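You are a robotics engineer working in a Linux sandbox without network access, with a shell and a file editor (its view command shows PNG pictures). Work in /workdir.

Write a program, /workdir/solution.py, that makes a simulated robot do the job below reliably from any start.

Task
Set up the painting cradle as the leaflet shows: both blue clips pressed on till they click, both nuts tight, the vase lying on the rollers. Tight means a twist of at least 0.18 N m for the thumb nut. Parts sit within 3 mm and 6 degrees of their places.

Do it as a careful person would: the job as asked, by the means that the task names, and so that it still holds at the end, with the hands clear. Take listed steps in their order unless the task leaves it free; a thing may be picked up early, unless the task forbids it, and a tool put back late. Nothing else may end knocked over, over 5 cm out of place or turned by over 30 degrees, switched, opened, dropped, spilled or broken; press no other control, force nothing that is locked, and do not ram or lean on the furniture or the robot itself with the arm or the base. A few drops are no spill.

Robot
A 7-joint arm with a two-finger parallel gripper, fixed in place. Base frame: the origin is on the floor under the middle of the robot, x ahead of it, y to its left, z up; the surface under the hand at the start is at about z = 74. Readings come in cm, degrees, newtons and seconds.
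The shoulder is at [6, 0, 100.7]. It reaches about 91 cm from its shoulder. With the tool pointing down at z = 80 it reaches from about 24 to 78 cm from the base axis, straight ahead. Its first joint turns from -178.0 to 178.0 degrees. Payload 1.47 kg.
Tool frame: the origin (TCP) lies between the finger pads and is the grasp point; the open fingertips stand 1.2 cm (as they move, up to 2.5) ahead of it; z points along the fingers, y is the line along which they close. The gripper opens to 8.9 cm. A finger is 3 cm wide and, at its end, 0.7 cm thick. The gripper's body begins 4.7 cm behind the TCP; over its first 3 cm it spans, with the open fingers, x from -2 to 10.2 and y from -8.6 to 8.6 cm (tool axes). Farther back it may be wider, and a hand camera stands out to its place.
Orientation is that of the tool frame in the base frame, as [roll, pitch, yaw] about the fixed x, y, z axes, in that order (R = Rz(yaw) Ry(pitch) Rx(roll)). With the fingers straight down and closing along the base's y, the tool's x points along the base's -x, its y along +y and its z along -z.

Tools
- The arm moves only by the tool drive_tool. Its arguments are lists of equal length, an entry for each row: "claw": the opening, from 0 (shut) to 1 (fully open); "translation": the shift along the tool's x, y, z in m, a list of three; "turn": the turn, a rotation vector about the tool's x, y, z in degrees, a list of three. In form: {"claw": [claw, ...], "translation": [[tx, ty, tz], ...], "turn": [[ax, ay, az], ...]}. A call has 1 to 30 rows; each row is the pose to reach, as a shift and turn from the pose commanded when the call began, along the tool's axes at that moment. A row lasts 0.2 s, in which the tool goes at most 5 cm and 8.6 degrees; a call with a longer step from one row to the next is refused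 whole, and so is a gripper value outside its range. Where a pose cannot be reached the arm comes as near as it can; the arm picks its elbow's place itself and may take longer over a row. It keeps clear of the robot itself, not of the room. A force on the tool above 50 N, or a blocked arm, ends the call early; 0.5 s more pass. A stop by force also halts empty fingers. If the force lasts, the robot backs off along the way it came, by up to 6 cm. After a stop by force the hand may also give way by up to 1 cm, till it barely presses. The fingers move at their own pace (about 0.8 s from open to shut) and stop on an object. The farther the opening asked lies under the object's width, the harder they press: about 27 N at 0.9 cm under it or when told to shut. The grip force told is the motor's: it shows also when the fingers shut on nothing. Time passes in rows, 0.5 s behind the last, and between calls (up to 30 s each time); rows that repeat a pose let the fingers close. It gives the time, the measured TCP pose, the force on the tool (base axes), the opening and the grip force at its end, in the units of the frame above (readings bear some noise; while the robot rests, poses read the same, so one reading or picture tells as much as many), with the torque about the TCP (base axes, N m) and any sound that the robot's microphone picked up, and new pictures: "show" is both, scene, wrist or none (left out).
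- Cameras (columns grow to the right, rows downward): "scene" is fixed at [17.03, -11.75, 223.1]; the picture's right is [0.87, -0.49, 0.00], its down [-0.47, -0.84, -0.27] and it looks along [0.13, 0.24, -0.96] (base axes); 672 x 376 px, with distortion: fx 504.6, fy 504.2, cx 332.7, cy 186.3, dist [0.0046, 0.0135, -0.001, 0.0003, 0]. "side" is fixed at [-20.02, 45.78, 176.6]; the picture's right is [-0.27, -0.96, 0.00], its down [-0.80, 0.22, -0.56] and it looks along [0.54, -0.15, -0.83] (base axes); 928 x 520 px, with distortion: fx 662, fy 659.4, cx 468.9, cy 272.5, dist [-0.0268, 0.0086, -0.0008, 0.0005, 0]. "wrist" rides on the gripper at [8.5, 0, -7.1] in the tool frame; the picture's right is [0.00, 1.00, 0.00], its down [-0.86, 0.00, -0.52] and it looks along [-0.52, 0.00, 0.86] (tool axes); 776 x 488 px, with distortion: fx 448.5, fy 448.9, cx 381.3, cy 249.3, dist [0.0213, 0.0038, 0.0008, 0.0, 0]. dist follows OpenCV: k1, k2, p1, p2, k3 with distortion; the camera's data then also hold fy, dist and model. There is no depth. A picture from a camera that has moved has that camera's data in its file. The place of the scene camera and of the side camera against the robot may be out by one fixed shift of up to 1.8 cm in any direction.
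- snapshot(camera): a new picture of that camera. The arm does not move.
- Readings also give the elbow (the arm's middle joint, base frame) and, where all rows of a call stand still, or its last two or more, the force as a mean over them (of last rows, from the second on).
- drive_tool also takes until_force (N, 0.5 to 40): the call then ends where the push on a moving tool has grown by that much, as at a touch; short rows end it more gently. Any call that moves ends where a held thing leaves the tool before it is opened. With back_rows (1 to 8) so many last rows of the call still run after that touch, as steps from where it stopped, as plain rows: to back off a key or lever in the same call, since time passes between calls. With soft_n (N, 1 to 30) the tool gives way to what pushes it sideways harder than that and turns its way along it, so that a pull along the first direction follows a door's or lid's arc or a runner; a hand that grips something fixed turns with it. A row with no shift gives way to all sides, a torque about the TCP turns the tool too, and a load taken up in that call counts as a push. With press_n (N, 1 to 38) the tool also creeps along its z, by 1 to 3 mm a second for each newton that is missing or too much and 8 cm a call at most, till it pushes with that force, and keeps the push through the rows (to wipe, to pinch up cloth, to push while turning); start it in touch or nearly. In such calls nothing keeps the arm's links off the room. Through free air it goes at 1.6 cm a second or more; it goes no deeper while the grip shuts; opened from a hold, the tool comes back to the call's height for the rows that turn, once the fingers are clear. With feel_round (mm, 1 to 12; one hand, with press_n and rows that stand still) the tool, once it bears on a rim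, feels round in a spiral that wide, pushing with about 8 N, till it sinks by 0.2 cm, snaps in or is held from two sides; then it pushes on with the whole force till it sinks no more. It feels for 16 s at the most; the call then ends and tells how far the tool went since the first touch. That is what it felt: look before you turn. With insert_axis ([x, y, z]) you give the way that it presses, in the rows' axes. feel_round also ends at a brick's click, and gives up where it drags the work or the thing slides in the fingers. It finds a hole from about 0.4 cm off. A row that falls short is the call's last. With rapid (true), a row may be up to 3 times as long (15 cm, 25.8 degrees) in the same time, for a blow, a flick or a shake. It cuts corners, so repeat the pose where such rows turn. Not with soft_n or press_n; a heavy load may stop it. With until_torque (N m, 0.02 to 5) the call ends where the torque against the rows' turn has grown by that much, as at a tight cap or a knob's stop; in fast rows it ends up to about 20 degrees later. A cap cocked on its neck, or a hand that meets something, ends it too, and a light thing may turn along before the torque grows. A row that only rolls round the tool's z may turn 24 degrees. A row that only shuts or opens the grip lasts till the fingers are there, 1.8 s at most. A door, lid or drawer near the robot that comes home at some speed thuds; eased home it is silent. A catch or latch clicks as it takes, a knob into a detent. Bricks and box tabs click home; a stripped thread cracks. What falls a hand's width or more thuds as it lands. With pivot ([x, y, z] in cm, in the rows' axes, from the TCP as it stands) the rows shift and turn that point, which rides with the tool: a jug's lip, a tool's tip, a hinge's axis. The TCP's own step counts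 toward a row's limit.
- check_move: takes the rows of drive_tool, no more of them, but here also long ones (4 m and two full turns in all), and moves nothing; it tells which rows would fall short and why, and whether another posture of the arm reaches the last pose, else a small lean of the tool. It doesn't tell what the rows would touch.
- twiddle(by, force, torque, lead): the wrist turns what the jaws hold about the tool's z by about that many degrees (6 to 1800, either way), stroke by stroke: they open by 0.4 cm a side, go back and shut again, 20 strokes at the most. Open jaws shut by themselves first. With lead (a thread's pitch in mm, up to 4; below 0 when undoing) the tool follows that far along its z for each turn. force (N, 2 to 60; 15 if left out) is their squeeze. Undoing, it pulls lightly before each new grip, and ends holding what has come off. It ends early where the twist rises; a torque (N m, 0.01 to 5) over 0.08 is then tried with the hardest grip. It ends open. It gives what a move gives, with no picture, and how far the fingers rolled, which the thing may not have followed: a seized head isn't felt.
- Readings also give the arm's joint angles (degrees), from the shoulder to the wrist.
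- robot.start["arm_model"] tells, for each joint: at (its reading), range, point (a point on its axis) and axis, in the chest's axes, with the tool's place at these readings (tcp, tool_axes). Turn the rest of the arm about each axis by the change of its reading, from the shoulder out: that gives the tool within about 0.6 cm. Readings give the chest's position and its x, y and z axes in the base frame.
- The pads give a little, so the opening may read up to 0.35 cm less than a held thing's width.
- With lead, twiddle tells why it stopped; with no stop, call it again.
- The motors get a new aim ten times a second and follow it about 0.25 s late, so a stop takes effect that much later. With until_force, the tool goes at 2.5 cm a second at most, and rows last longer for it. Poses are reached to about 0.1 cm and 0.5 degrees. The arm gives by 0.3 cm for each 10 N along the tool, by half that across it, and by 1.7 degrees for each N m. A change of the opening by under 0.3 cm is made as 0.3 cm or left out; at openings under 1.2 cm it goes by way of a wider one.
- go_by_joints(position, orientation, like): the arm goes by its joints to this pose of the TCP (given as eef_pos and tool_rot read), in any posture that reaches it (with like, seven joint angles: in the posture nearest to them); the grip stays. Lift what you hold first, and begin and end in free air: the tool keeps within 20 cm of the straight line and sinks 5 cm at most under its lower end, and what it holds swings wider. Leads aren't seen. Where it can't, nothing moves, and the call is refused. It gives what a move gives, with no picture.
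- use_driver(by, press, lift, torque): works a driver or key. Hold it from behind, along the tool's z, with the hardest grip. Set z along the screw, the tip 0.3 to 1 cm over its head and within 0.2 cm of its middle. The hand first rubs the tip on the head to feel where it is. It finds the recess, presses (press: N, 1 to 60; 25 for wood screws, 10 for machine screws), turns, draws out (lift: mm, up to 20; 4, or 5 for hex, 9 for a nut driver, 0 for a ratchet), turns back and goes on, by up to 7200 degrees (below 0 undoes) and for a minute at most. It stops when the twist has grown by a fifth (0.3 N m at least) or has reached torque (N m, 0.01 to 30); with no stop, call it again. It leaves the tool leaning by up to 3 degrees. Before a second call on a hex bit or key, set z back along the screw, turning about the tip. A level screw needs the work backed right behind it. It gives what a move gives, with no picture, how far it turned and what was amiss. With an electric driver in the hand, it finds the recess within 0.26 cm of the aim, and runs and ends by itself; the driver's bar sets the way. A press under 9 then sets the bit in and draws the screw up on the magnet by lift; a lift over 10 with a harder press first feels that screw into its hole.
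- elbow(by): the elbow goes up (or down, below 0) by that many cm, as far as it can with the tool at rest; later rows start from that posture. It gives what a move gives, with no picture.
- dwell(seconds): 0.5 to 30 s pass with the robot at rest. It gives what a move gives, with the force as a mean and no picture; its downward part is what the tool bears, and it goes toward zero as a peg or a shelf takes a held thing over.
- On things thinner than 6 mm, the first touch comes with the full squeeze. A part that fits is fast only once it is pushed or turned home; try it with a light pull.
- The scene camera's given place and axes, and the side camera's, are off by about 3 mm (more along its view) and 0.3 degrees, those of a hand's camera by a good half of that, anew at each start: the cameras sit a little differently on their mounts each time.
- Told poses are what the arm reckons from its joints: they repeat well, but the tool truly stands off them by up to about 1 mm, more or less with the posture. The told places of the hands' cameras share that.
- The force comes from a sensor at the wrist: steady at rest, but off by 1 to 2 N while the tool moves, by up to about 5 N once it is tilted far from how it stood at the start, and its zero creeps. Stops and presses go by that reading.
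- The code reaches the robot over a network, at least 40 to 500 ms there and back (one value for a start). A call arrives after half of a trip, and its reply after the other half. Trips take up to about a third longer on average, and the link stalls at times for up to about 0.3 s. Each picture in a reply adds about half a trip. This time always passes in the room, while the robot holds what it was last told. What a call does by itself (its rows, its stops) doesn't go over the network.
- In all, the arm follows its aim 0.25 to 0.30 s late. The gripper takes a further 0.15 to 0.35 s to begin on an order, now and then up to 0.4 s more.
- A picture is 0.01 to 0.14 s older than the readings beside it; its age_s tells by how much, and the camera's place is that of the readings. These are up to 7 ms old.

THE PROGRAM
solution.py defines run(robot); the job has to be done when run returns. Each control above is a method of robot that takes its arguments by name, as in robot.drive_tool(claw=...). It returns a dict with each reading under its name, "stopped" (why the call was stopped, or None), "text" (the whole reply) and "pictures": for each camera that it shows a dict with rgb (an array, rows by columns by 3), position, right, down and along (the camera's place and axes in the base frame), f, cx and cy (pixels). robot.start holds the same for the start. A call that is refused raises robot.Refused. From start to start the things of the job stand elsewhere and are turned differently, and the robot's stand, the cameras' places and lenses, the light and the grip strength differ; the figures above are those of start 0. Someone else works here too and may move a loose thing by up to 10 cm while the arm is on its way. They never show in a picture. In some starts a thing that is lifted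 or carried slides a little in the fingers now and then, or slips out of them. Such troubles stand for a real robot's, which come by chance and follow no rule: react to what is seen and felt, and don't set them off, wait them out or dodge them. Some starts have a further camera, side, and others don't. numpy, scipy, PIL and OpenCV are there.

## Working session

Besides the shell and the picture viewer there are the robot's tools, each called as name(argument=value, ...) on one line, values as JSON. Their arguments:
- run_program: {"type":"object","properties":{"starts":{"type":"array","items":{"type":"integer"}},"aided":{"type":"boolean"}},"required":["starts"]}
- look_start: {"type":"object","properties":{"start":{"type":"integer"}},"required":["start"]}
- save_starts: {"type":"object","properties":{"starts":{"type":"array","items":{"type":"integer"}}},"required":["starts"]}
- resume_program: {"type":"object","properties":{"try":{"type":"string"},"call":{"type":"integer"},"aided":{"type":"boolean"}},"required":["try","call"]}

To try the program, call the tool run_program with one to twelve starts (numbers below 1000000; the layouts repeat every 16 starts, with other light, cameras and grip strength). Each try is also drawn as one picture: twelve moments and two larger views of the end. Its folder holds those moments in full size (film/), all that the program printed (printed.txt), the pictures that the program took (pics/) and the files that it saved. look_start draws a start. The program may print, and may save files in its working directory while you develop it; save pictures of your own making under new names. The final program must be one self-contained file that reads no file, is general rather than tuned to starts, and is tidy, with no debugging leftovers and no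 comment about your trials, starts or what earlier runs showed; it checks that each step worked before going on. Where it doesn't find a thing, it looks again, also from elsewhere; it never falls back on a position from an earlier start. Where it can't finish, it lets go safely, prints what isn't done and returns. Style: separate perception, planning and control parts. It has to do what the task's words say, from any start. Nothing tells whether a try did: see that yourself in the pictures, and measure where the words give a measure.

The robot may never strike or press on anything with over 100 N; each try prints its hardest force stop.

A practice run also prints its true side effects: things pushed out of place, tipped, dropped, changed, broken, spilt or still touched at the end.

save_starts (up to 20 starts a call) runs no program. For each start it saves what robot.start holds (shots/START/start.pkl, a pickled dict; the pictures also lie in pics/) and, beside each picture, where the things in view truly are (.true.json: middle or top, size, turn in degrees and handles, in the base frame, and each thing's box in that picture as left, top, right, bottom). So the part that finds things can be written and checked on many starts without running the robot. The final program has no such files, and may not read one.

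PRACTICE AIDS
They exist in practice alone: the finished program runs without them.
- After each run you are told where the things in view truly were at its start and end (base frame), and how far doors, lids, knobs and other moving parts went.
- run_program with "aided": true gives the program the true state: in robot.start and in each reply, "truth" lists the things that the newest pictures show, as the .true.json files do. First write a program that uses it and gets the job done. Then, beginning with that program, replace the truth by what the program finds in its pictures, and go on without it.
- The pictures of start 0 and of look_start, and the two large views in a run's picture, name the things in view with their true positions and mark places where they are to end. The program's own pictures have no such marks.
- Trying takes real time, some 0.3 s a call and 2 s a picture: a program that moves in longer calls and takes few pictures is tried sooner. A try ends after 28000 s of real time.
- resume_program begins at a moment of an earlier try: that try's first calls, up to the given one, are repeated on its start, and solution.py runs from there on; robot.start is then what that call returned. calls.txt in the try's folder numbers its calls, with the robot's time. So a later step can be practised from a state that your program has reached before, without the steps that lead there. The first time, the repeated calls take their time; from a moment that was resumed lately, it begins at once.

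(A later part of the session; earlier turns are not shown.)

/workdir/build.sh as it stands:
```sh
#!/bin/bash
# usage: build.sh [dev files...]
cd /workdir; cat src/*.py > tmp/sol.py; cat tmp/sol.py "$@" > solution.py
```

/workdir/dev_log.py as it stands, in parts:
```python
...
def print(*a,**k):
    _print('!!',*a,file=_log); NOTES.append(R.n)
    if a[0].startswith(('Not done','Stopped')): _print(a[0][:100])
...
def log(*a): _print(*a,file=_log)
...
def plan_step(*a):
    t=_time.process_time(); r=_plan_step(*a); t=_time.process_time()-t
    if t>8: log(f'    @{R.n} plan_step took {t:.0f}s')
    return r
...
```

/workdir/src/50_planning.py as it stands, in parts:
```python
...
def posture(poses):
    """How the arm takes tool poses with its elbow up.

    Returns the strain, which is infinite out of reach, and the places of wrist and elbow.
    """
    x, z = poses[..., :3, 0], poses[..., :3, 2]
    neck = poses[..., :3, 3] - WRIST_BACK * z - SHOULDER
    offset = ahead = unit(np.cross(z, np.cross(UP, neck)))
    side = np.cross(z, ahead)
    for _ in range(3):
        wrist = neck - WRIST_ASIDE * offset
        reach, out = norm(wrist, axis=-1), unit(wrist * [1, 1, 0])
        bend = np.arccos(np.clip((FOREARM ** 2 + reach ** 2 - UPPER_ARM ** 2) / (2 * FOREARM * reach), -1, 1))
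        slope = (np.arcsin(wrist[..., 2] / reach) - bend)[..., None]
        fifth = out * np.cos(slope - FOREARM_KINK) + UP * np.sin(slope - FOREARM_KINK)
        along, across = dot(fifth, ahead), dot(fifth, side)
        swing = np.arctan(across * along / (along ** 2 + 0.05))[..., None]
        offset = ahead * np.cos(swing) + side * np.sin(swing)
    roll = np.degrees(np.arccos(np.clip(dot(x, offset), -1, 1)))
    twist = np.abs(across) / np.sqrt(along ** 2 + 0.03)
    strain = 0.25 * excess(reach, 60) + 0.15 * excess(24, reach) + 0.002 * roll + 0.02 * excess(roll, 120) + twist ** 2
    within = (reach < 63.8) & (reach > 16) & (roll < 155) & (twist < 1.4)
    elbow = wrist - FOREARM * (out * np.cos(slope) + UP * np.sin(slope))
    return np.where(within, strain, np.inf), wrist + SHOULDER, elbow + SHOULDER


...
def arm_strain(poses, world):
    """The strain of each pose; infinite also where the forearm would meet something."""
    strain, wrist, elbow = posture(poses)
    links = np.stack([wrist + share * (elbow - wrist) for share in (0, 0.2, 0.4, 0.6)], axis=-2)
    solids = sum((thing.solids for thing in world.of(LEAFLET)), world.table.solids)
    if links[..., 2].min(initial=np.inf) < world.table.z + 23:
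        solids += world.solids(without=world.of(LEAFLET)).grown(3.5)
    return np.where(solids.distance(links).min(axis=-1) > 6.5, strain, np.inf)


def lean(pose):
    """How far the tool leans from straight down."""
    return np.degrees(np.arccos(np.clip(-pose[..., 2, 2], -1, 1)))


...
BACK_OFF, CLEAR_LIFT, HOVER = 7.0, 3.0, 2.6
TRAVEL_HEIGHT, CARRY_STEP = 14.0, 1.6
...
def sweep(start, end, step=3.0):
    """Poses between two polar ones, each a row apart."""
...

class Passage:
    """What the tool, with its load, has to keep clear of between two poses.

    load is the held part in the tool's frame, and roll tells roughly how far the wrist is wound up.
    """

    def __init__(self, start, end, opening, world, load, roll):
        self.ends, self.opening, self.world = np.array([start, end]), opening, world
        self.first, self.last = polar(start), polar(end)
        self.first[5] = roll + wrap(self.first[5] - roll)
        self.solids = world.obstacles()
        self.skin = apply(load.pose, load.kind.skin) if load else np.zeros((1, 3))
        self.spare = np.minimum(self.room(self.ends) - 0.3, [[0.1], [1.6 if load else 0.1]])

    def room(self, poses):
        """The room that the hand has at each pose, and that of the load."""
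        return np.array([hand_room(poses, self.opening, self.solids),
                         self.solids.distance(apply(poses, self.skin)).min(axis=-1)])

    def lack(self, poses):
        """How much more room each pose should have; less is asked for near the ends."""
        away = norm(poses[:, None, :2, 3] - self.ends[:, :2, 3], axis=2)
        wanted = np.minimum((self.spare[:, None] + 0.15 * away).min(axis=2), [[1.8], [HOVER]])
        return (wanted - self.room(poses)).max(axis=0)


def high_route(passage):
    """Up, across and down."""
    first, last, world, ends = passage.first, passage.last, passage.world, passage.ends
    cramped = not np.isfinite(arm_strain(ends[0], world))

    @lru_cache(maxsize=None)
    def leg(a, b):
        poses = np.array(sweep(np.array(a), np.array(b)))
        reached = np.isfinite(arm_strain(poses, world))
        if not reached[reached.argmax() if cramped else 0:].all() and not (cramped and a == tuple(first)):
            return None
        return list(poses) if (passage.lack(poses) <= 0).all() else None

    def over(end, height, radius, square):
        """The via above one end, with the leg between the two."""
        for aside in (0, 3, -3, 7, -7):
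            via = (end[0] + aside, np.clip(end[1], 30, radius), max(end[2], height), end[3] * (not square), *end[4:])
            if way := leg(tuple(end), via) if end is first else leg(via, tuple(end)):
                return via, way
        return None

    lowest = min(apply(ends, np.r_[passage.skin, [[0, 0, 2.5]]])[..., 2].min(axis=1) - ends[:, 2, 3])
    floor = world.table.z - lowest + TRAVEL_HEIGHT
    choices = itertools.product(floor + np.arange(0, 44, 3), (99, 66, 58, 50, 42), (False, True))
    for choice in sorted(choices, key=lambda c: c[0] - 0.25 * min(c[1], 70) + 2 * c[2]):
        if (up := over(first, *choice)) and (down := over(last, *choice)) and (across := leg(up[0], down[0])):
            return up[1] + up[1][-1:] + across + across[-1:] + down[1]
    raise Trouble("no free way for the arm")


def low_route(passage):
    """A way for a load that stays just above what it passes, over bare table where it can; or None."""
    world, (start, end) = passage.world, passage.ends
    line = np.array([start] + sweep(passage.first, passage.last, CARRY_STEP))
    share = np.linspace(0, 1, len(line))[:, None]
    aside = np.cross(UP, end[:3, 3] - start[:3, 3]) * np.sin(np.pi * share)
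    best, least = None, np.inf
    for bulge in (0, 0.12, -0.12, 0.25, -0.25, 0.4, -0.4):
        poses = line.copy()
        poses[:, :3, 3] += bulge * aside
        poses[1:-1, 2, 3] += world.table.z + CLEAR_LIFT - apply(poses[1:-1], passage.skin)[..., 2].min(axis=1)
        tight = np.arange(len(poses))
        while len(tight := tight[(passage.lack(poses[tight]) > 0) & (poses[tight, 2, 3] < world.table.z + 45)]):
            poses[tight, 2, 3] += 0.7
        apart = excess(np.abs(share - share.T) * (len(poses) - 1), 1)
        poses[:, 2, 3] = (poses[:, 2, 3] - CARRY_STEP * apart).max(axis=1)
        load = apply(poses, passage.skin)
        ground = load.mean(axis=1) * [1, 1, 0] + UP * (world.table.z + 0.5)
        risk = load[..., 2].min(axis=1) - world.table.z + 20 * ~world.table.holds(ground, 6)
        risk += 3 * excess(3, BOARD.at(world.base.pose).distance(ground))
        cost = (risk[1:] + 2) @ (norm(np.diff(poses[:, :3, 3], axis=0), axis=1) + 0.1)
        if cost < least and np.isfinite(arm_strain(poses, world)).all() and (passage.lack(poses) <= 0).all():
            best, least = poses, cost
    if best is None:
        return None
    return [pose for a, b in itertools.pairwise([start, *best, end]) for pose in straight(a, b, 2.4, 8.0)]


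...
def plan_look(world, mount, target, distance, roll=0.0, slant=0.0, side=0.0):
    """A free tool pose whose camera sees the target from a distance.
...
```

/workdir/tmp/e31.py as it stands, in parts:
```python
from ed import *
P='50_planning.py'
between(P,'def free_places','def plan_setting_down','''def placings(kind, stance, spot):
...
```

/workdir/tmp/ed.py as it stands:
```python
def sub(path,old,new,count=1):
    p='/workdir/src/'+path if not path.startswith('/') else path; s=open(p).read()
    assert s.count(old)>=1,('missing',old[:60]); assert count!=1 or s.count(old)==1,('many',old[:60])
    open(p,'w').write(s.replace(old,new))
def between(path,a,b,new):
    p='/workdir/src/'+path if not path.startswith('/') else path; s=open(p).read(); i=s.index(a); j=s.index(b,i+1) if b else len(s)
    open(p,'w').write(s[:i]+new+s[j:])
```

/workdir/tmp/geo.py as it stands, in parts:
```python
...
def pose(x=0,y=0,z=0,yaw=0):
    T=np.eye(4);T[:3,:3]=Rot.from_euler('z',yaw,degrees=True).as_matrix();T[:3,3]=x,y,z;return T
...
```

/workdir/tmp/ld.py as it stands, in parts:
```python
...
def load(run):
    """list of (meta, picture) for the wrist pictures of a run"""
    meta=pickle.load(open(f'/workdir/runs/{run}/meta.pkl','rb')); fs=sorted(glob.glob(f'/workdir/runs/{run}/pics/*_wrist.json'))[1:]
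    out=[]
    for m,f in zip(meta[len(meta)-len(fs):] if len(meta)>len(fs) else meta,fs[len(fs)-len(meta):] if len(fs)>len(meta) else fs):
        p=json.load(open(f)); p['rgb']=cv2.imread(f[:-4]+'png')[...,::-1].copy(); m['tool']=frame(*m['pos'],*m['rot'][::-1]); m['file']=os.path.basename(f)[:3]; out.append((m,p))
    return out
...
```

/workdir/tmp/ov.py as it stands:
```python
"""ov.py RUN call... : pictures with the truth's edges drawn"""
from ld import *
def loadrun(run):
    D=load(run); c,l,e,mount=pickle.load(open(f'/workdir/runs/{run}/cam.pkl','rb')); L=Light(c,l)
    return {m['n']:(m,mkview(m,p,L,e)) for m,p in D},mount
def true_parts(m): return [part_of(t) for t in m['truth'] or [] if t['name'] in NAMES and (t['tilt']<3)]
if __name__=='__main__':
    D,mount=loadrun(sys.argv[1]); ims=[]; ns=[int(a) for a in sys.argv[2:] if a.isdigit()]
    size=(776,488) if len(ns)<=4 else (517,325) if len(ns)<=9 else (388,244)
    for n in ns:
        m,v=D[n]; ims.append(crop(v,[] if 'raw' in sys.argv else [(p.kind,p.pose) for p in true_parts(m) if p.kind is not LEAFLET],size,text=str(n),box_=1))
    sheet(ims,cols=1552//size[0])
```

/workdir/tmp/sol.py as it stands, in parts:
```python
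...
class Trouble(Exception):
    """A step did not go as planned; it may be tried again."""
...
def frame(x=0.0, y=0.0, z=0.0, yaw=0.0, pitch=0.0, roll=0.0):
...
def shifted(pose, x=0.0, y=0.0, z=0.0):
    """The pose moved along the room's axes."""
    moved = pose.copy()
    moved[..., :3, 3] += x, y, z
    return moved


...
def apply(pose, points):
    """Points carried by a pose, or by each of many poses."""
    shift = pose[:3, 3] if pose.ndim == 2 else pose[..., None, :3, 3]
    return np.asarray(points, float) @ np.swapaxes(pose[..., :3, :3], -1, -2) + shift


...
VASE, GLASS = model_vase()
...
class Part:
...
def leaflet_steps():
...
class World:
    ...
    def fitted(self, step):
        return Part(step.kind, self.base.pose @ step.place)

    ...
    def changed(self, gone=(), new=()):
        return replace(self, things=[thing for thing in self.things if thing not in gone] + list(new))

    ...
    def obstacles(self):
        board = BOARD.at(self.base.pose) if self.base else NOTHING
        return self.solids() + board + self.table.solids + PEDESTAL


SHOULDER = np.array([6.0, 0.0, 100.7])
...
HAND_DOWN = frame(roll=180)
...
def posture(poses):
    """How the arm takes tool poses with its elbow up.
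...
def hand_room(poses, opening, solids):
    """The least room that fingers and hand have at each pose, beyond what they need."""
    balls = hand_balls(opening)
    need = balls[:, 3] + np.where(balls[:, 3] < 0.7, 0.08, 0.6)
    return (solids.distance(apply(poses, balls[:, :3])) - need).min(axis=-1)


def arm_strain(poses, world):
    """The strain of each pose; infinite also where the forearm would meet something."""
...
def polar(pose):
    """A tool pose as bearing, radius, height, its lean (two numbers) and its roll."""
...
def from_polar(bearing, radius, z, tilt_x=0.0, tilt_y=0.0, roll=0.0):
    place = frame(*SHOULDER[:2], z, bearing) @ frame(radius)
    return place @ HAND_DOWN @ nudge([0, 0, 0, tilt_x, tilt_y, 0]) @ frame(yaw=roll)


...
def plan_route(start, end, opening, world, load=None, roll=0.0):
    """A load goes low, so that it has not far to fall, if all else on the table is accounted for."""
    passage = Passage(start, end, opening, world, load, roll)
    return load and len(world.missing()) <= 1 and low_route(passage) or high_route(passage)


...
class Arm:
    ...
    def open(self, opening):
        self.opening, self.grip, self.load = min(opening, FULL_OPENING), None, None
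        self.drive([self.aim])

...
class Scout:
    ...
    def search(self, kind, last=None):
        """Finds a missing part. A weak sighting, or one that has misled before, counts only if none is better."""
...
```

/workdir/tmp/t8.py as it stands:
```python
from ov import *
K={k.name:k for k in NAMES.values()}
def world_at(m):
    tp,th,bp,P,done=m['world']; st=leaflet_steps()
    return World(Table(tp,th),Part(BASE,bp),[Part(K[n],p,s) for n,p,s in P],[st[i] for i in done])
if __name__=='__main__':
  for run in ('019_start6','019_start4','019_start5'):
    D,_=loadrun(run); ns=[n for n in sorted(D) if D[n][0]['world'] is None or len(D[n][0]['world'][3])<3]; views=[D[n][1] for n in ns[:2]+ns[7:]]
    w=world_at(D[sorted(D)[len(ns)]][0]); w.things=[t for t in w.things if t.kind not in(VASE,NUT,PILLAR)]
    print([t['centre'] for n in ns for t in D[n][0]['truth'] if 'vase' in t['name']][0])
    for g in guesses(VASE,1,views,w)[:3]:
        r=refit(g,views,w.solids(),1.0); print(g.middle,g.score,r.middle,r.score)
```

```bash
cd /workdir; grep -h "out of reach" runs/026_start0/log.txt | grep -v "^!" | sed -e 's/ F\[[^]]*\]//' -e 's/out of reach,approached as far as the arm can//' | cut -c1-260; grep -B3 "#345 " runs/026_start0/log.txt | cut -c1-160; grep -B2 "#362 " runs/026_start0/log.txt | cut -c1-160;  grep -B3 "#435 " runs/026_start0/log.txt | cut -c1-160; cat runs/02[12]*/log.txt | grep "out of reach" | grep -v "^!" | sed -e 's/.*row [0-9]*: //' -e 's/;.*//' | sort | uniq -c; grep -n "def world_at" -A8 tmp/t8.py
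```

```text
  #51 elbow 0 {'by': 30} t125 p[65.92,-14.87,80.05] r[-179.9,-55.1,-13.9] w3.55 g17.8 J[-2,41,-14,129,-7,-44,13] : row 1
  #345 drive 17  t980 p[60.03,-0.22,90.82] r[156.0,6.9,44.1] w2.52 g16.5 J[-26,66,80,80,92,-95,-175] : row 4 (row 4: joint 6,7 at its end (1 is at the shoulder); short by 0.6 cm and 5.0 degrees)
  #346 drive 6  t981 p[59.96,-0.16,90.71] r[156.4,7.5,44.1] w2.52 g16.0 J[-26,67,80,79,92,-95,-176] : row 1 (row 1: joint 6,7 at its end (1 is at the shoulder); short by 1.7 cm and 6.0 degrees)
  #349 elbow 0 {'by': 30} t989 p[57.89,0.05,79.9] r[-180.0,-55.0,0.3] w2.52 g16.1 J[-15,35,17,148,5,-57,-11] : row 1
  #362 drive 17  t1019 p[63.47,1.24,91.62] r[151.2,0.6,48.2] w2.52 g16.2 J[-25,61,76,81,92,-84,-175] : row 2 (row 2: joint 7 at its end (1 is at the shoulder); short by 0.5 cm and 6.0 degrees)
  #363 drive 8  t1020 p[63.46,1.25,91.65] r[151.2,0.6,48.2] w2.52 g16.5 J[-25,61,76,81,92,-84,-175] : row 1 (row 1: joint 7 at its end (1 is at the shoulder); short by 1.5 cm and 6.0 degrees)
  #366 elbow 0 {'by': 30} t1028 p[60.67,0.05,80.7] r[179.8,-55.1,0.2] w2.52 g16.5 J[-16,35,18,143,7,-52,-13] : row 1
  #435 drive 14  t1348 p[60.53,32.29,92.45] r[-146.9,-6.5,-10.9] w4.99 g16.5 J[47,63,-68,63,-91,-79,175] : row 2 (row 2: joint 7 at its end (1 is at the shoulder); short by 2.1 cm and 5.0 degrees)
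  #436 drive 9  t1349 p[60.4,32.28,92.46] r[-146.9,-6.5,-10.9] w4.99 g16.0 J[48,64,-70,63,-89,-80,175] : row 1 (row 1: joint 7 at its end (1 is at the shoulder); short by 1.7 cm and 6.0 degrees)
  #439 elbow 0 {'by': 30} t1357 p[58.1,13.91,84.33] r[-179.8,-54.7,20.7] w4.99 g16.6 J[38,29,-32,145,-24,-50,22] : row 1
  #343 drive 6 {'until_force': 15} t974 p[53.67,-0.61,79.93] r[-179.7,-55.2,-0.8] F[-0.9,-0.6,0.8] w2.52 g15.8 J[12,33,-14,156,-4,-63,9] 
> set_down @343 thumb nut cost2.4 lean55/35 open5.1/3.9
  #344 drive 17  t978 p[58.94,-0.33,90.87] r[154.3,-5.6,38.0] F[-0.7,0.2,0.6] w2.52 g16.2 J[-7,30,27,93,135,-53,-176] 
  #345 drive 17  t980 p[60.03,-0.22,90.82] r[156.0,6.9,44.1] F[-0.9,0.7,0.4] w2.52 g16.5 J[-26,66,80,80,92,-95,-175] out of reach,approached as far as the arm c
> set_down @360 thumb nut cost2.0 lean55/35 open5.1/3.9
  #361 drive 18  t1018 p[63.12,1.13,91.75] r[151.0,-2.9,46.4] F[-1.2,0.4,0.7] w2.52 g16.4 J[-17,43,49,84,115,-64,-176] 
  #362 drive 17  t1019 p[63.47,1.24,91.62] r[151.2,0.6,48.2] F[-1.2,0.6,0.8] w2.52 g16.2 J[-25,61,76,81,92,-84,-175] out of reach,approached as far as the arm c
  #433 drive 6 {'until_force': 15} t1343 p[73.83,21.24,84.27] r[179.7,-54.8,27.0] F[-0.7,-0.3,-0.8] w4.99 g16.3 J[-18,50,37,87,-147,2,114] 
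> put @433 vase cost2.4 lean55/35 open7.6/6.4
  #434 drive 15  t1347 p[61.92,31.73,94.12] r[-146.8,-11.6,-8.9] F[-0.4,0.5,-1.3] w4.99 g15.8 J[38,52,-43,61,-113,-66,175] 
  #435 drive 14  t1348 p[60.53,32.29,92.45] r[-146.9,-6.5,-10.9] F[-0.8,0.4,-1.5] w4.99 g16.5 J[47,63,-68,63,-91,-79,175] out of reach,approached as far as the 
      1   #1001 elbow 0 {'by': 30} t2573 p[80.1,27.36,96.35] r[145.9,-14.8,117.2] F[0.6,0.7,-1.7] w8.88 g0.1 J[175,-52,-142,64,-13,39,-93] out of reach,approached as far as the arm can: row 1
      1   #1011 elbow 0 {'by': 30} t2596 p[42.79,48.32,97.57] r[-160.9,-7.0,-37.8] F[0.1,0.6,-1.7] w8.88 g0.0 J[175,-33,-107,102,-50,57,122] out of reach,approached as far as the arm can: row 1
      1   #1016 elbow 0 {'by': 30} t2604 p[45.03,20.33,97.9] r[-180.0,-1.0,-49.6] F[0.0,0.4,-1.3] w8.88 g0.1 J[100,-17,-66,121,-18,66,91] out of reach,approached as far as the arm can: row 1
      1   #1027 elbow 0 {'by': 30} t2625 p[25.95,15.62,92.07] r[179.8,3.9,-62.1] F[0.4,0.5,-1.3] w8.88 g0.0 J[49,-45,-13,161,-6,62,104] out of reach,approached as far as the arm can: row 1
      1   #1049 elbow 0 {'by': 30} t2687 p[37.3,55.35,91.93] r[-179.9,3.8,-48.6] F[0.4,0.4,-1.7] w8.88 g0.0 J[64,34,-7,78,8,67,104] out of reach,approached as far as the arm can: row 1
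      1   #106 elbow 0 {'by': 30} t242 p[49.5,14.35,82.67] r[-179.9,25.1,-0.3] F[-0.6,0.3,-0.4] w1.2 g18.1 J[38,29,-27,103,18,76,3] out of reach,approached as far as the arm can: row 1
      1   #107 elbow 0 {'by': 30} t274 p[5.68,56.55,91.93] r[-179.9,3.8,-161.2] F[0.3,-0.3,-0.7] w8.88 g0.1 J[89,20,3,100,-6,60,-104] out of reach,approached as far as the arm can: row 1
      1   #1129 elbow 0 {'by': 30} t2896 p[88.25,4.01,87.81] r[-133.6,-6.3,-96.7] F[0.1,0.9,-1.8] w8.88 g0.3 J[-162,-58,158,69,1,12,107] out of reach,approached as far as the arm can: row 1
      1   #1139 elbow 0 {'by': 30} t2928 p[89.17,4.95,88.43] r[-141.2,21.8,-110.6] F[0.2,0.9,-2.1] w8.88 g0.1 J[-163,-60,158,61,40,20,99] out of reach,approached as far as the arm can: row 1
      1   #1163 elbow 0 {'by': 30} t2987 p[7.34,26.14,92.01] r[-179.9,3.6,-172.3] F[0.6,0.5,-1.9] w8.88 g0.0 J[-74,43,164,160,-16,63,-86] out of reach,approached as far as the arm can: row 1
      1   #123 elbow 0 {'by': 30} t341 p[60.26,-7.04,92.01] r[179.9,3.6,-115.6] F[0.2,-0.1,-0.4] w8.88 g0.1 J[27,21,-41,104,20,61,94] out of reach,approached as far as the arm can: row 1
      1   #1285 elbow 0 {'by': 30} t3302 p[19.65,22.3,91.98] r[-179.8,3.7,-42.3] F[0.4,-0.4,-1.6] w8.88 g0.0 J[-62,16,126,134,169,-54,-66] out of reach,approached as far as the arm can: row 1
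      1   #1288 elbow 0 {'by': 30} t3308 p[20.51,30.81,91.93] r[179.9,3.6,30.5] F[0.6,-0.3,-1.4] w8.88 g0.1 J[13,17,59,114,166,-61,-132] out of reach,approached as far as the arm can: row 1
      1   #1293 elbow 0 {'by': 30} t3316 p[11.46,33.58,91.99] r[-180.0,3.8,114.5] F[0.7,-0.3,-1.5] w8.88 g0.0 J[18,36,88,118,140,-71,-171] out of reach,approached as far as the arm can: row 1
      1   #1302 elbow 0 {'by': 30} t3341 p[27.05,26.44,91.92] r[179.8,3.6,17.5] F[0.5,-0.1,-1.7] w8.88 g0.0 J[1,16,58,115,168,-60,-133] out of reach,approached as far as the arm can: row 1
      1   #1307 elbow 0 {'by': 30} t3349 p[18.85,31.28,91.93] r[180.0,3.7,101.5] F[0.7,-0.4,-1.7] w8.88 g0.0 J[5,32,85,117,144,-68,-175] out of reach,approached as far as the arm can: row 1
      1   #1316 elbow 0 {'by': 30} t3371 p[18.87,35.65,91.91] r[-179.9,3.8,35.2] F[0.7,-0.2,-1.2] w8.88 g0.0 J[29,23,51,105,163,-64,-129] out of reach,approached as far as the arm can: row 1
      1   #1321 elbow 0 {'by': 30} t3380 p[9.6,37.73,91.98] r[-179.8,4.0,119.4] F[0.8,-0.5,-1.4] w8.88 g0.0 J[31,42,81,108,137,-75,-173] out of reach,approached as far as the arm can: row 1
      1   #1327 elbow 0 {'by': 30} t3395 p[9.57,46.86,96.73] r[179.9,-50.9,85.7] F[0.9,0.1,-1.5] w8.88 g0.0 J[-34,19,136,153,64,-26,-60] out of reach,approached as far as the arm can: row 1
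      1   #1353 elbow 0 {'by': 30} t3447 p[64.47,35.05,90.87] r[122.5,-26.5,111.4] F[1.0,0.3,-2.2] w8.88 g0.1 J[170,-37,-137,100,-164,9,78] out of reach,approached as far as the arm can: row 1
      1   #1357 elbow 0 {'by': 30} t3463 p[80.79,20.99,85.47] r[-141.0,22.4,-99.7] F[0.6,-0.1,-2.0] w8.88 g0.0 J[171,-54,-150,80,-69,14,171] out of reach,approached as far as the arm can: row 1
      1   #1360 elbow 0 {'by': 30} t3469 p[87.41,21.06,90.23] r[-143.1,-19.9,-39.6] F[0.8,-0.2,-2.1] w8.88 g0.1 J[173,-67,-138,52,-42,31,61] out of reach,approached as far as the arm can: row 1
      1   #1365 elbow 0 {'by': 30} t3481 p[79.74,27.69,96.37] r[146.2,-14.9,117.4] F[1.1,-0.4,-2.0] w8.88 g0.0 J[172,-54,-136,64,-21,40,-89] out of reach,approached as far as the arm can: row 1
      1   #1372 elbow 0 {'by': 30} t3508 p[87.27,18.45,88.4] r[141.1,22.0,126.6] F[0.8,-0.1,-2.1] w8.88 g0.2 J[173,-64,-145,60,-58,25,-91] out of reach,approached as far as the arm can: row 1
      1   #1382 elbow 0 {'by': 30} t3530 p[42.82,48.36,97.64] r[-161.1,-6.8,-37.5] F[0.6,-0.1,-1.5] w8.88 g0.0 J[175,-34,-106,102,-51,58,122] out of reach,approached as far as the arm can: row 1
      1   #1387 elbow 0 {'by': 30} t3539 p[45.02,20.33,97.95] r[179.9,-1.2,-49.9] F[1.0,-0.6,-1.6] w8.88 g0.1 J[49,-6,-20,122,-4,64,81] out of reach,approached as far as the arm can: row 1
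      1   #1416 elbow 0 {'by': 30} t3604 p[15.41,23.56,91.97] r[-179.8,3.8,168.5] F[1.0,-0.5,-1.6] w8.88 g0.1 J[-100,44,172,161,-11,63,-90] out of reach,approached as far as the arm can: row 1
      1   #1430 elbow 0 {'by': 30} t3652 p[76.57,5.22,83.94] r[179.9,-19.8,3.0] F[1.0,-0.6,-2.0] w5.2 g0.1 J[-162,-43,162,85,19,34,-10] out of reach,approached as far as the arm can: row 1
      1   #1504 elbow 0 {'by': 30} t3971 p[80.72,26.96,88.21] r[-138.2,-0.2,-40.0] F[0.9,1.5,-1.5] w8.88 g0.1 J[2,53,22,70,17,25,38] out of reach,approached as far as the arm can: row 1
      1   #1558 elbow 0 {'by': 30} t4110 p[13.98,77.76,90.67] r[145.9,-15.0,-177.7] F[0.7,-0.2,-1.3] w8.88 g0.0 J[66,50,23,71,7,31,-106] out of reach,approached as far as the arm can: row 1
      1   #1583 elbow 0 {'by': 30} t4187 p[14.3,27.31,83.75] r[-180.0,0.1,75.0] F[0.3,-0.3,-1.5] w5.2 g0.0 J[48,-26,28,163,18,42,-16] out of reach,approached as far as the arm can: row 1
      1   #166 elbow 0 {'by': 30} t393 p[35.98,34.15,96.08] r[179.9,3.7,155.5] F[0.1,0.2,-0.2] w8.84 g0.2 J[-49,14,104,121,-20,63,-91] out of reach,approached as far as the arm can: row 1
      1   #1705 elbow 0 {'by': 30} t4497 p[15.36,23.56,91.95] r[-180.0,3.7,168.3] F[0.0,-0.2,-1.5] w8.88 g0.0 J[-96,44,168,161,-14,63,-87] out of reach,approached as far as the arm can: row 1
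      1   #1731 elbow 0 {'by': 30} t4566 p[7.21,26.15,91.98] r[-179.9,3.8,-172.2] F[0.3,-0.3,-2.0] w8.88 g0.0 J[-78,42,169,160,-13,62,-88] out of reach,approached as far as the arm can: row 1
      1   #178 elbow 0 {'by': 30} t418 p[45.63,34.2,84.93] r[179.9,0.0,-45.1] F[0.5,0.1,-1.9] w2.8 g20.3 J[-114,-21,152,114,12,49,77] out of reach,approached as far as the arm can: row 1
      1   #179 elbow 0 {'by': 30} t395 p[35.51,37.14,95.99] r[179.9,3.8,-55.3] F[-0.1,-0.3,-0.3] w8.83 g0.1 J[-46,-12,92,117,17,63,93] out of reach,approached as far as the arm can: row 1
      1   #1835 elbow 0 {'by': 30} t4841 p[15.43,23.55,92.0] r[-179.8,3.7,168.4] F[1.1,0.4,-2.5] w8.88 g0.0 J[-102,44,174,161,-9,63,-91] out of reach,approached as far as the arm can: row 1
      1   #1865 elbow 0 {'by': 30} t4919 p[7.12,26.31,91.99] r[-179.9,3.7,-171.4] F[0.9,0.2,-2.4] w8.88 g0.1 J[-72,42,163,159,-17,63,-85] out of reach,approached as far as the arm can: row 1
      1   #1888 elbow 0 {'by': 30} t4986 p[11.58,25.93,91.97] r[-179.9,3.8,178.4] F[1.2,0.5,-2.8] w8.88 g0.0 J[-86,41,167,159,-14,62,-87] out of reach,approached as far as the arm can: row 1
      1   #1892 elbow 0 {'by': 30} t5001 p[9.54,46.87,96.84] r[-179.7,-51.2,85.6] F[1.6,0.6,-2.9] w8.88 g0.0 J[-63,16,139,142,-125,0,111] out of reach,approached as far as the arm can: row 1
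      1   #1944 elbow 0 {'by': 30} t5137 p[19.53,22.68,91.9] r[-180.0,3.7,-41.7] F[1.1,0.0,-2.7] w8.88 g0.0 J[46,-41,9,160,11,61,90] out of reach,approached as far as the arm can: row 1
      1   #2006 elbow 0 {'by': 30} t5297 p[89.23,4.91,88.48] r[-141.0,22.1,-110.3] F[1.1,0.5,-2.9] w8.88 g0.0 J[-2,58,8,64,-12,15,128] out of reach,approached as far as the arm can: row 1
      1   #2019 elbow 0 {'by': 30} t5339 p[80.51,26.96,96.37] r[146.0,-15.0,116.9] F[1.3,0.2,-2.5] w8.88 g0.0 J[3,49,24,62,3,40,-101] out of reach,approached as far as the arm can: row 1
      1   #2032 elbow 0 {'by': 30} t5371 p[19.84,22.17,91.99] r[-179.8,3.7,-42.4] F[0.8,0.1,-2.6] w8.88 g0.1 J[47,-42,8,160,10,62,90] out of reach,approached as far as the arm can: row 1
      1   #2145 elbow 0 {'by': 30} t5662 p[15.37,23.58,91.93] r[179.9,3.8,168.5] F[0.6,-0.4,-2.1] w8.88 g0.1 J[-100,44,171,161,-11,63,-89] out of reach,approached as far as the arm can: row 1
      1   #2175 elbow 0 {'by': 30} t5739 p[7.23,26.22,91.96] r[-179.9,3.8,-172.0] F[0.9,-0.8,-2.5] w8.88 g0.1 J[-69,43,160,159,-19,64,-83] out of reach,approached as far as the arm can: row 1
      1   #2226 elbow 0 {'by': 30} t5868 p[64.8,34.79,90.87] r[122.3,-26.6,111.1] F[1.2,0.1,-3.1] w8.88 g0.1 J[169,-38,-137,100,-163,9,77] out of reach,approached as far as the arm can: row 1
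      1   #2230 elbow 0 {'by': 30} t5885 p[89.18,4.82,88.41] r[-141.0,22.1,-110.5] F[0.6,-0.1,-2.8] w8.88 g0.0 J[168,-60,-156,62,-40,19,144] out of reach,approached as far as the arm can: row 1
      1   #2234 elbow 0 {'by': 30} t5898 p[87.32,18.46,88.39] r[141.0,21.9,126.7] F[0.9,-0.1,-2.7] w8.88 g0.2 J[172,-64,-144,59,-58,25,-91] out of reach,approached as far as the arm can: row 1
      1   #2240 elbow 0 {'by': 30} t5917 p[87.83,20.65,90.19] r[-143.0,-19.9,-40.0] F[1.4,-0.6,-3.0] w8.88 g0.1 J[173,-69,-136,50,-43,32,60] out of reach,approached as far as the arm can: row 1
      1   #2245 elbow 0 {'by': 30} t5929 p[80.08,27.33,96.36] r[146.1,-14.7,117.0] F[1.1,-0.4,-2.6] w8.88 g0.1 J[175,-52,-142,63,-14,40,-92] out of reach,approached as far as the arm can: row 1
      1   #232 elbow 0 {'by': 30} t555 p[62.1,13.16,86.35] r[180.0,-0.1,15.2] F[0.2,0.2,-0.4] w4.76 g0.0 J[-147,-28,157,99,13,55,-10] out of reach,approached as far as the arm can: row 1
      1   #277 elbow 0 {'by': 30} t656 p[45.92,11.76,95.32] r[-179.9,3.8,-89.6] F[0.4,-0.2,0.0] w8.84 g0.0 J[-28,-13,40,130,14,60,94] out of reach,approached as far as the arm can: row 1
      1   #296 elbow 0 {'by': 30} t657 p[41.59,39.91,95.34] r[180.0,3.6,85.5] F[-0.4,0.5,0.3] w8.88 g0.0 J[173,-35,-108,98,-35,77,-13] out of reach,approached as far as the arm can: row 1
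      1   #299 elbow 0 {'by': 30} t664 p[34.24,35.51,95.32] r[-179.8,3.8,158.5] F[-0.3,0.5,0.5] w8.88 g0.0 J[123,-7,-68,122,-12,60,-97] out of reach,approached as far as the arm can: row 1
      1   #338 elbow 0 {'by': 30} t754 p[35.23,-5.29,91.89] r[-180.0,3.9,92.0] F[-0.5,0.4,0.3] w8.88 g0.1 J[7,-33,-14,154,-14,58,-90] out of reach,approached as far as the arm can: row 1
      1   #383 elbow 0 {'by': 30} t947 p[81.0,26.49,88.2] r[-138.3,-0.1,-40.9] F[0.6,0.9,-0.5] w8.88 g0.1 J[6,52,16,70,25,26,34] out of reach,approached as far as the arm can: row 1
      1   #409 elbow 0 {'by': 30} t1031 p[14.2,27.22,83.81] r[-179.9,0.0,75.0] F[0.2,0.1,-0.2] w5.2 g0.0 J[44,-28,32,163,22,43,-18] out of reach,approached as far as the arm can: row 1
      1   #44 elbow 0 {'by': 30} t103 p[25.41,59.03,87.13] r[-180.0,25.1,-131.6] F[0.2,0.3,-0.1] w3.76 g0.0 J[69,23,4,112,-28,25,-132] out of reach,approached as far as the arm can: row 1
      1   #508 elbow 0 {'by': 30} t1292 p[7.18,26.18,91.98] r[-179.8,3.7,-171.6] F[0.4,-0.1,-0.5] w8.88 g0.0 J[-72,43,164,159,-16,63,-85] out of reach,approached as far as the arm can: row 1
      1   #53 elbow 0 {'by': 30} t125 p[65.9,-14.95,80.18] r[179.9,-55.0,-13.7] F[-0.3,-1.1,1.1] w3.55 g21.1 J[-8,40,-7,129,-4,-43,7] out of reach,approached as far as the arm can: row 1
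      1   #531 elbow 0 {'by': 30} t1359 p[11.85,25.82,91.99] r[-179.9,3.9,178.0] F[0.6,0.7,-0.4] w8.88 g0.0 J[-51,55,138,157,-39,75,-64] out of reach,approached as far as the arm can: row 1
      1   #578 elbow 0 {'by': 30} t1492 p[14.42,27.16,83.81] r[-179.9,0.0,74.9] F[0.7,0.2,-0.8] w5.2 g0.0 J[44,-28,32,163,21,43,-18] out of reach,approached as far as the arm can: row 1
      1   #614 elbow 0 {'by': 30} t1585 p[18.42,55.97,91.97] r[180.0,3.7,-174.2] F[0.8,0.2,-1.1] w8.88 g0.1 J[47,26,38,97,-22,63,-94] out of reach,approached as far as the arm can: row 1
      1   #636 elbow 0 {'by': 30} t1633 p[81.16,26.29,88.22] r[-138.4,-0.3,-40.8] F[0.9,0.6,-1.8] w8.88 g0.1 J[0,54,26,70,11,25,41] out of reach,approached as far as the arm can: row 1
      1   #657 elbow 0 {'by': 30} t2194 p[37.54,35.59,99.32] r[179.9,3.9,155.5] F[0.8,0.3,-1.6] w8.84 g0.1 J[-46,6,98,114,-10,66,-99] out of reach,approached as far as the arm can: row 1
      1   #696 elbow 0 {'by': 30} t1789 p[13.97,77.85,90.59] r[146.1,-14.8,-177.6] F[0.5,0.2,-1.7] w8.88 g0.0 J[62,52,29,70,-1,32,-102] out of reach,approached as far as the arm can: row 1
      1   #800 elbow 0 {'by': 30} t2074 p[19.68,22.37,91.93] r[-179.9,3.8,-42.2] F[0.8,0.1,-1.5] w8.88 g0.1 J[50,-42,6,160,8,61,92] out of reach,approached as far as the arm can: row 1
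      1   #851 elbow 0 {'by': 30} t2202 p[81.02,26.52,88.21] r[-138.2,-0.2,-40.6] F[1.3,0.8,-2.0] w8.88 g0.1 J[2,54,22,70,16,25,38] out of reach,approached as far as the arm can: row 1
      1   #928 elbow 0 {'by': 30} t2399 p[19.47,22.35,91.97] r[-179.9,3.6,-42.4] F[0.3,0.3,-1.2] w8.88 g0.0 J[-57,17,123,134,166,-55,-63] out of reach,approached as far as the arm can: row 1
      1   #931 elbow 0 {'by': 30} t2406 p[20.51,30.79,92.08] r[-179.9,3.7,30.9] F[0.0,0.4,-1.5] w8.88 g0.0 J[33,11,34,114,175,-60,-141] out of reach,approached as far as the arm can: row 1
      1   #936 elbow 0 {'by': 30} t2414 p[11.4,33.65,92.0] r[179.9,3.9,114.9] F[0.1,0.4,-1.4] w8.88 g0.1 J[19,32,84,117,144,-68,-175] out of reach,approached as far as the arm can: row 1
      1   #945 elbow 0 {'by': 30} t2438 p[26.4,27.21,91.99] r[179.8,3.8,19.3] F[0.2,0.2,-1.5] w8.88 g0.0 J[3,16,58,114,167,-61,-133] out of reach,approached as far as the arm can: row 1
      1   #950 elbow 0 {'by': 30} t2446 p[17.96,31.87,91.96] r[179.8,4.0,103.3] F[0.0,0.5,-1.5] w8.88 g0.1 J[7,36,87,117,141,-70,-172] out of reach,approached as far as the arm can: row 1
      1   #956 elbow 0 {'by': 30} t2462 p[9.57,46.8,96.84] r[-179.7,-51.2,85.5] F[0.5,0.9,-1.6] w8.88 g0.1 J[-43,18,144,155,58,-23,-53] out of reach,approached as far as the arm can: row 1
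      1   #982 elbow 0 {'by': 30} t2512 p[64.35,35.05,90.84] r[122.7,-26.7,111.5] F[0.2,1.1,-2.2] w8.88 g0.0 J[169,-38,-136,100,-163,9,77] out of reach,approached as far as the arm can: row 1
      1   #986 elbow 0 {'by': 30} t2529 p[89.19,4.87,88.49] r[-141.1,22.0,-110.5] F[0.0,1.0,-1.8] w8.88 g0.1 J[169,-60,-157,62,-38,19,142] out of reach,approached as far as the arm can: row 1
      1   #990 elbow 0 {'by': 30} t2542 p[87.26,18.49,88.38] r[140.9,22.0,126.6] F[0.0,0.7,-1.9] w8.88 g0.1 J[173,-63,-146,60,-57,24,-91] out of reach,approached as far as the arm can: row 1
      1   #996 elbow 0 {'by': 30} t2561 p[87.89,20.63,90.32] r[-142.9,-19.6,-40.3] F[0.4,0.9,-1.6] w8.88 g0.0 J[174,-68,-137,50,-42,32,60] out of reach,approached as far as the arm can: row 1
      8 joint 1 at its end (1 is at the shoulder)
     10 joint 6,7 at its end (1 is at the shoulder)
     16 the arm is stretched
     20 the arm would meet the robot's body
3:def world_at(m):
4-    tp,th,bp,P,done=m['world']; st=leaflet_steps()
5-    return World(Table(tp,th),Part(BASE,bp),[Part(K[n],p,s) for n,p,s in P],[st[i] for i in done])
6-if __name__=='__main__':
7-  for run in ('019_start6','019_start4','019_start5'):
8-    D,_=loadrun(run); ns=[n for n in sorted(D) if D[n][0]['world'] is None or len(D[n][0]['world'][3])<3]; views=[D[n][1] for n in ns[:2]+ns[7:]]
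9-    w=world_at(D[sorted(D)[len(ns)]][0]); w.things=[t for t in w.things if t.kind not in(VASE,NUT,PILLAR)]
10-    print([t['centre'] for n in ns for t in D[n][0]['truth'] if 'vase' in t['name']][0])
11-    for g in guesses(VASE,1,views,w)[:3]:
```

```bash
cd /workdir/tmp; cat > t22.py <<'E'
from t8 import *
import re
def state(run,n):
    meta=pickle.load(open(f'/workdir/runs/{run}/meta.pkl','rb')); w=world_at([m for m in meta if m['n']<=n][-1])
    l=[l for l in open(f'/workdir/runs/{run}/log.txt') if l.startswith(f'  #{n} ')][0]
    g=lambda k: eval(re.search(k+r'(\[[^]]*\])',l).group(1)); p,r,J=g(' p'),g(' r'),g(' J')
    return w,frame(*p,r[2],r[1],r[0]),J,float(re.search(r' w([0-9.]+)',l).group(1))
if __name__=='__main__':
  for run,n in (('026_start13',81),('026_start4',75),('026_start0',64)):
    w,P,J,wd=state(run,n); print(run,polar(P).round(),J)
    ups=np.array([shifted(P,z=z) for z in range(0,22,3)]); s,wr,el=posture(ups); print(s.round(1),norm(wr-SHOULDER,axis=1).round(),arm_strain(ups,w).round(1),hand_room(ups,wd,w.obstacles()).round(1))
    for e in (from_polar(30,45,92),from_polar(-30,60,85,0,0,90)):
        try: print(len(plan_route(P,e,8.88,w,None,J[6])))
        except Trouble as t: print(t)
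E
export OMP_NUM_THREADS=1 OPENBLAS_NUM_THREADS=1; python t22.py
```

```text
026_start13 [41. 38. 80. -0. 55.  0.] [26, 33, 14, 171, 2, -79, -8]
[0.8 1.1 inf inf inf inf inf inf] [18. 16. 15. 14. 13. 14. 15. 16.] [0.8 1.1 inf inf inf inf inf inf] [2.4 3.5 3.5 3.5 3.5 3.5 4.1 5.8]
no free way for the arm
no free way for the arm
026_start4 [-55.  39.  81.   0.  55.  -0.] [-65, 30, 10, 170, 2, -75, -5]
[0.7 1.  1.2 inf inf inf inf 1. ] [19. 17. 16. 15. 15. 15. 16. 17.] [0.7 1.  1.2 inf inf inf inf 1. ] [0.5 0.3 2.4 4.6 4.6 4.6 5.2 6.9]
no free way for the arm
no free way for the arm
026_start0 [-2. 40. 80.  0. 60.  0.] [27, 44, -28, 166, -2, -85, 21]
[0.4 0.7 1.  1.2 inf inf inf 1.1] [21. 19. 18. 16. 15. 15. 16. 16.] [0.4 0.7 1.  1.2 inf inf inf 1.1] [3.5 4.3 4.3 4.3 4.3 4.3 4.3 5. ]
no free way for the arm
no free way for the arm
```

```bash
cd /workdir/tmp; grep -n "posture(" ../src/*.py | cut -c1-140; cat > e33.py <<'E'
from ed import *
P='50_planning.py'
sub(P,'''    Returns the strain, which is infinite out of reach, and the places of wrist and elbow.
''','''    Returns the strain, which is infinite out of reach, the places of wrist and elbow, and
    whether the wrist is bent back, or so nearly straight that it may be.
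''')
sub(P,"wrist + SHOULDER, elbow + SHOULDER\n","wrist + SHOULDER, elbow + SHOULDER, along < 0.15\n")
sub(P,"strain, wrist, elbow = posture(poses)","strain, wrist, elbow, _ = posture(poses)")
sub(P,'''class Passage:
''','''def course(start, end, step=3.0):
    """A sweep on which a wrist that has to bend the other way does so in the arm's plane and without rolling."""
    stops = [np.array(start), np.array(end)]
    order = int(posture(from_polar(*start))[3]) - int(posture(from_polar(*end))[3])
    if order:
        bent, plain = stops[::order]
        stops[1:1] = [np.r_[(bent + share * (plain - bent))[:3], 0, keep * bent[4], bent[5]]
                      for share, keep in ((0.1, 1), (0.5, 0))][::order]
    return [pose for a, b in itertools.pairwise(stops) for pose in sweep(a, b, step)]


class Passage:
''')
between(P,'def high_route','def low_route','''def high_route(passage):
    """Up, across and down. From a cramped start, the way up may be one that the arm seems not to reach."""
    first, last, world, ends = passage.first, passage.last, passage.world, passage.ends

    @lru_cache(maxsize=None)
    def leg(a, b, doubtful=False):
        poses = np.array(course(a, b))
        reached = np.isfinite(arm_strain(poses, world))
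        return list(poses) if (reached[-1] if doubtful else reached.all()) and (passage.lack(poses) <= 0).all() else None

    def over(end, height, radius, leaning, doubtful):
        """The via above one end, with the leg between the two."""
        for aside in (0, 3, -3, 7, -7):
            via = (end[0] + aside, np.clip(end[1], 30, radius), max(end[2], height), *end[3:5] * leaning, end[5])
            if way := leg(tuple(end), via, doubtful) if end is first else leg(via, tuple(end)):
                return via, way
        return None

    lowest = min(apply(ends, np.r_[passage.skin, [[0, 0, 2.5]]])[..., 2].min(axis=1) - ends[:, 2, 3])
    floor = world.table.z - lowest + TRAVEL_HEIGHT
    cramped = not np.isfinite(arm_strain(ends[0], world))
    choices = itertools.product(floor + np.arange(0, 44, 3), (99, 66, 58, 50, 42), (1, 0.5, 0), {cramped, True})
    for choice in sorted(choices, key=lambda c: c[0] - 0.25 * min(c[1], 70) - 3 * c[2] + 100 * c[3]):
        if (up := over(first, *choice)) and (down := over(last, *choice)) and (across := leg(up[0], down[0])):
            return up[1] + up[1][-1:] + across + across[-1:] + down[1]
    raise Trouble("no free way for the arm")


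''')
sub(P,"line = np.array([start] + sweep(passage.first, passage.last, CARRY_STEP))","line = np.array([start] + course(passage.first, passage.last, CARRY_STEP))")
E
python e33.py; cd ..; ./build.sh dev_log.py; cd tmp; cat > t23.py <<'E'
from tp import *
def go(s):
    w=world(s); P=from_polar(polar(w.base.pose@HAND_DOWN)[0],38,125); out=[]; worst=0; mount=pickle.load(open('/workdir/runs/026_start0/cam.pkl','rb'))[3]
    def rt(a,b,o,load=None,tag=''):
        nonlocal worst; t=time.time()
        try:
            r=plan_route(a,b,o,w,load,polar(a)[5])
            if load:
                h=(apply(np.array(r),apply(load.pose,load.kind.skin))[...,2].min(axis=1)-w.table.z)
                if h.max()>13.5: out.append(f'{tag}^{h.max():.0f}')
        except Trouble: out.append('NOROUTE '+tag)
        worst=max(worst,time.time()-t); return b
    for st in leaflet_steps():
        for _ in range(4):
            tr=plan_step(st,w); p=tr.part; a,b=tr.source@tr.grasp,tr.goal@tr.grasp; n=p.kind.name.split()[-1]
            rt(P,a@frame(z=-BACK_OFF),tr.opening,None,'to '+n); w.things.remove(p)
            if tr.towed: w=w.changed(tr.towed,[Part(t.kind,shifted(t.pose,*(tr.goal-tr.source)[:3,3])) for t in tr.towed])
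            else: rt(shifted(a,z=tr.lift),shifted(b,z=st.travel+HOVER if tr.step else CLEAR_LIFT),tr.width,Part(p.kind,inv(tr.grasp)),n)
            P=b@frame(z=-BACK_OFF)
            if tr.step: w.done.append(st); break
            w.things.append(Part(p.kind,tr.goal))
        if st.kind is VASE: out.append(f'vase{lean(a):.0f}/{lean(b):.0f} back{int(posture(a)[3])}{int(posture(b)[3])}')
    rt(P,plan_look(w,mount,w.fitted(st).middle,28,115,35,65),8.88,None,'look')
    return f'{s} {worst:.1f}s '+' '.join(out)
if __name__=='__main__':
    from multiprocessing import Pool
    print(' | '.join(Pool(2).imap(go,sorted(W))))
E
export OMP_NUM_THREADS=1 OPENBLAS_NUM_THREADS=1; python t22.py | grep -v '^\['; python t23.py
```

```text
../src/50_planning.py:9:def posture(poses):
../src/50_planning.py:44:    strain, wrist, elbow = posture(poses)
../src/60_control.py:81:        if self.elbow[2] < posture(self.pose)[2][2] - 4:
026_start13 [41. 38. 80. -0. 55.  0.] [26, 33, 14, 171, 2, -79, -8]
0 0.2s vase55/35 back10 | 1 0.2s vase55/35 back10 | 2 0.2s cup^14 vase55/35 back00 | 3 0.3s vase50/40 back00 | 4 0.2s cheek^14 nut^14 nut^14 vase55/35 back00 | 5 0.2s vase45/45 back10 | 6 0.2s pillar^14 nut^14 vase55/35 back00 | 8 0.2s vase50/40 back10 | 9 0.2s vase55/35 back10 | 10 0.2s nut^14 vase55/35 back10 | 11 0.2s vase55/35 back10 | 13 0.2s pillar^15 nut^15 vase55/35 back00 | 14 0.3s pan^15 vase45/45 back10 | 15 0.1s vase45/45 back10Traceback (most recent call last):
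  File "/workdir/tmp/t22.py", line 11, in <module>
    ups=np.array([shifted(P,z=z) for z in range(0,22,3)]); s,wr,el=posture(ups); print(s.round(1),norm(wr-SHOULDER,axis=1).round(),arm_strain(ups,w).round(1),hand_room(ups,wd,w.obstacles()).round(1))
                                                           ^^^^^^^
ValueError: too many values to unpack (expected 3)
```

```bash
cd /workdir/tmp; sed -i 's/s,wr,el=posture/s,wr,el,_=posture/' t22.py; export OMP_NUM_THREADS=1 OPENBLAS_NUM_THREADS=1; python t22.py | grep -v '^\[' | paste -sd' '; cd ..; ./build.sh dev_log.py dev_mess.py
```

```text
026_start13 [41. 38. 80. -0. 55.  0.] [26, 33, 14, 171, 2, -79, -8] 22 46 026_start4 [-55.  39.  81.   0.  55.  -0.] [-65, 30, 10, 170, 2, -75, -5] 40 33 026_start0 [-2. 40. 80.  0. 60.  0.] [27, 44, -28, 166, -2, -85, 21] 27 43
```

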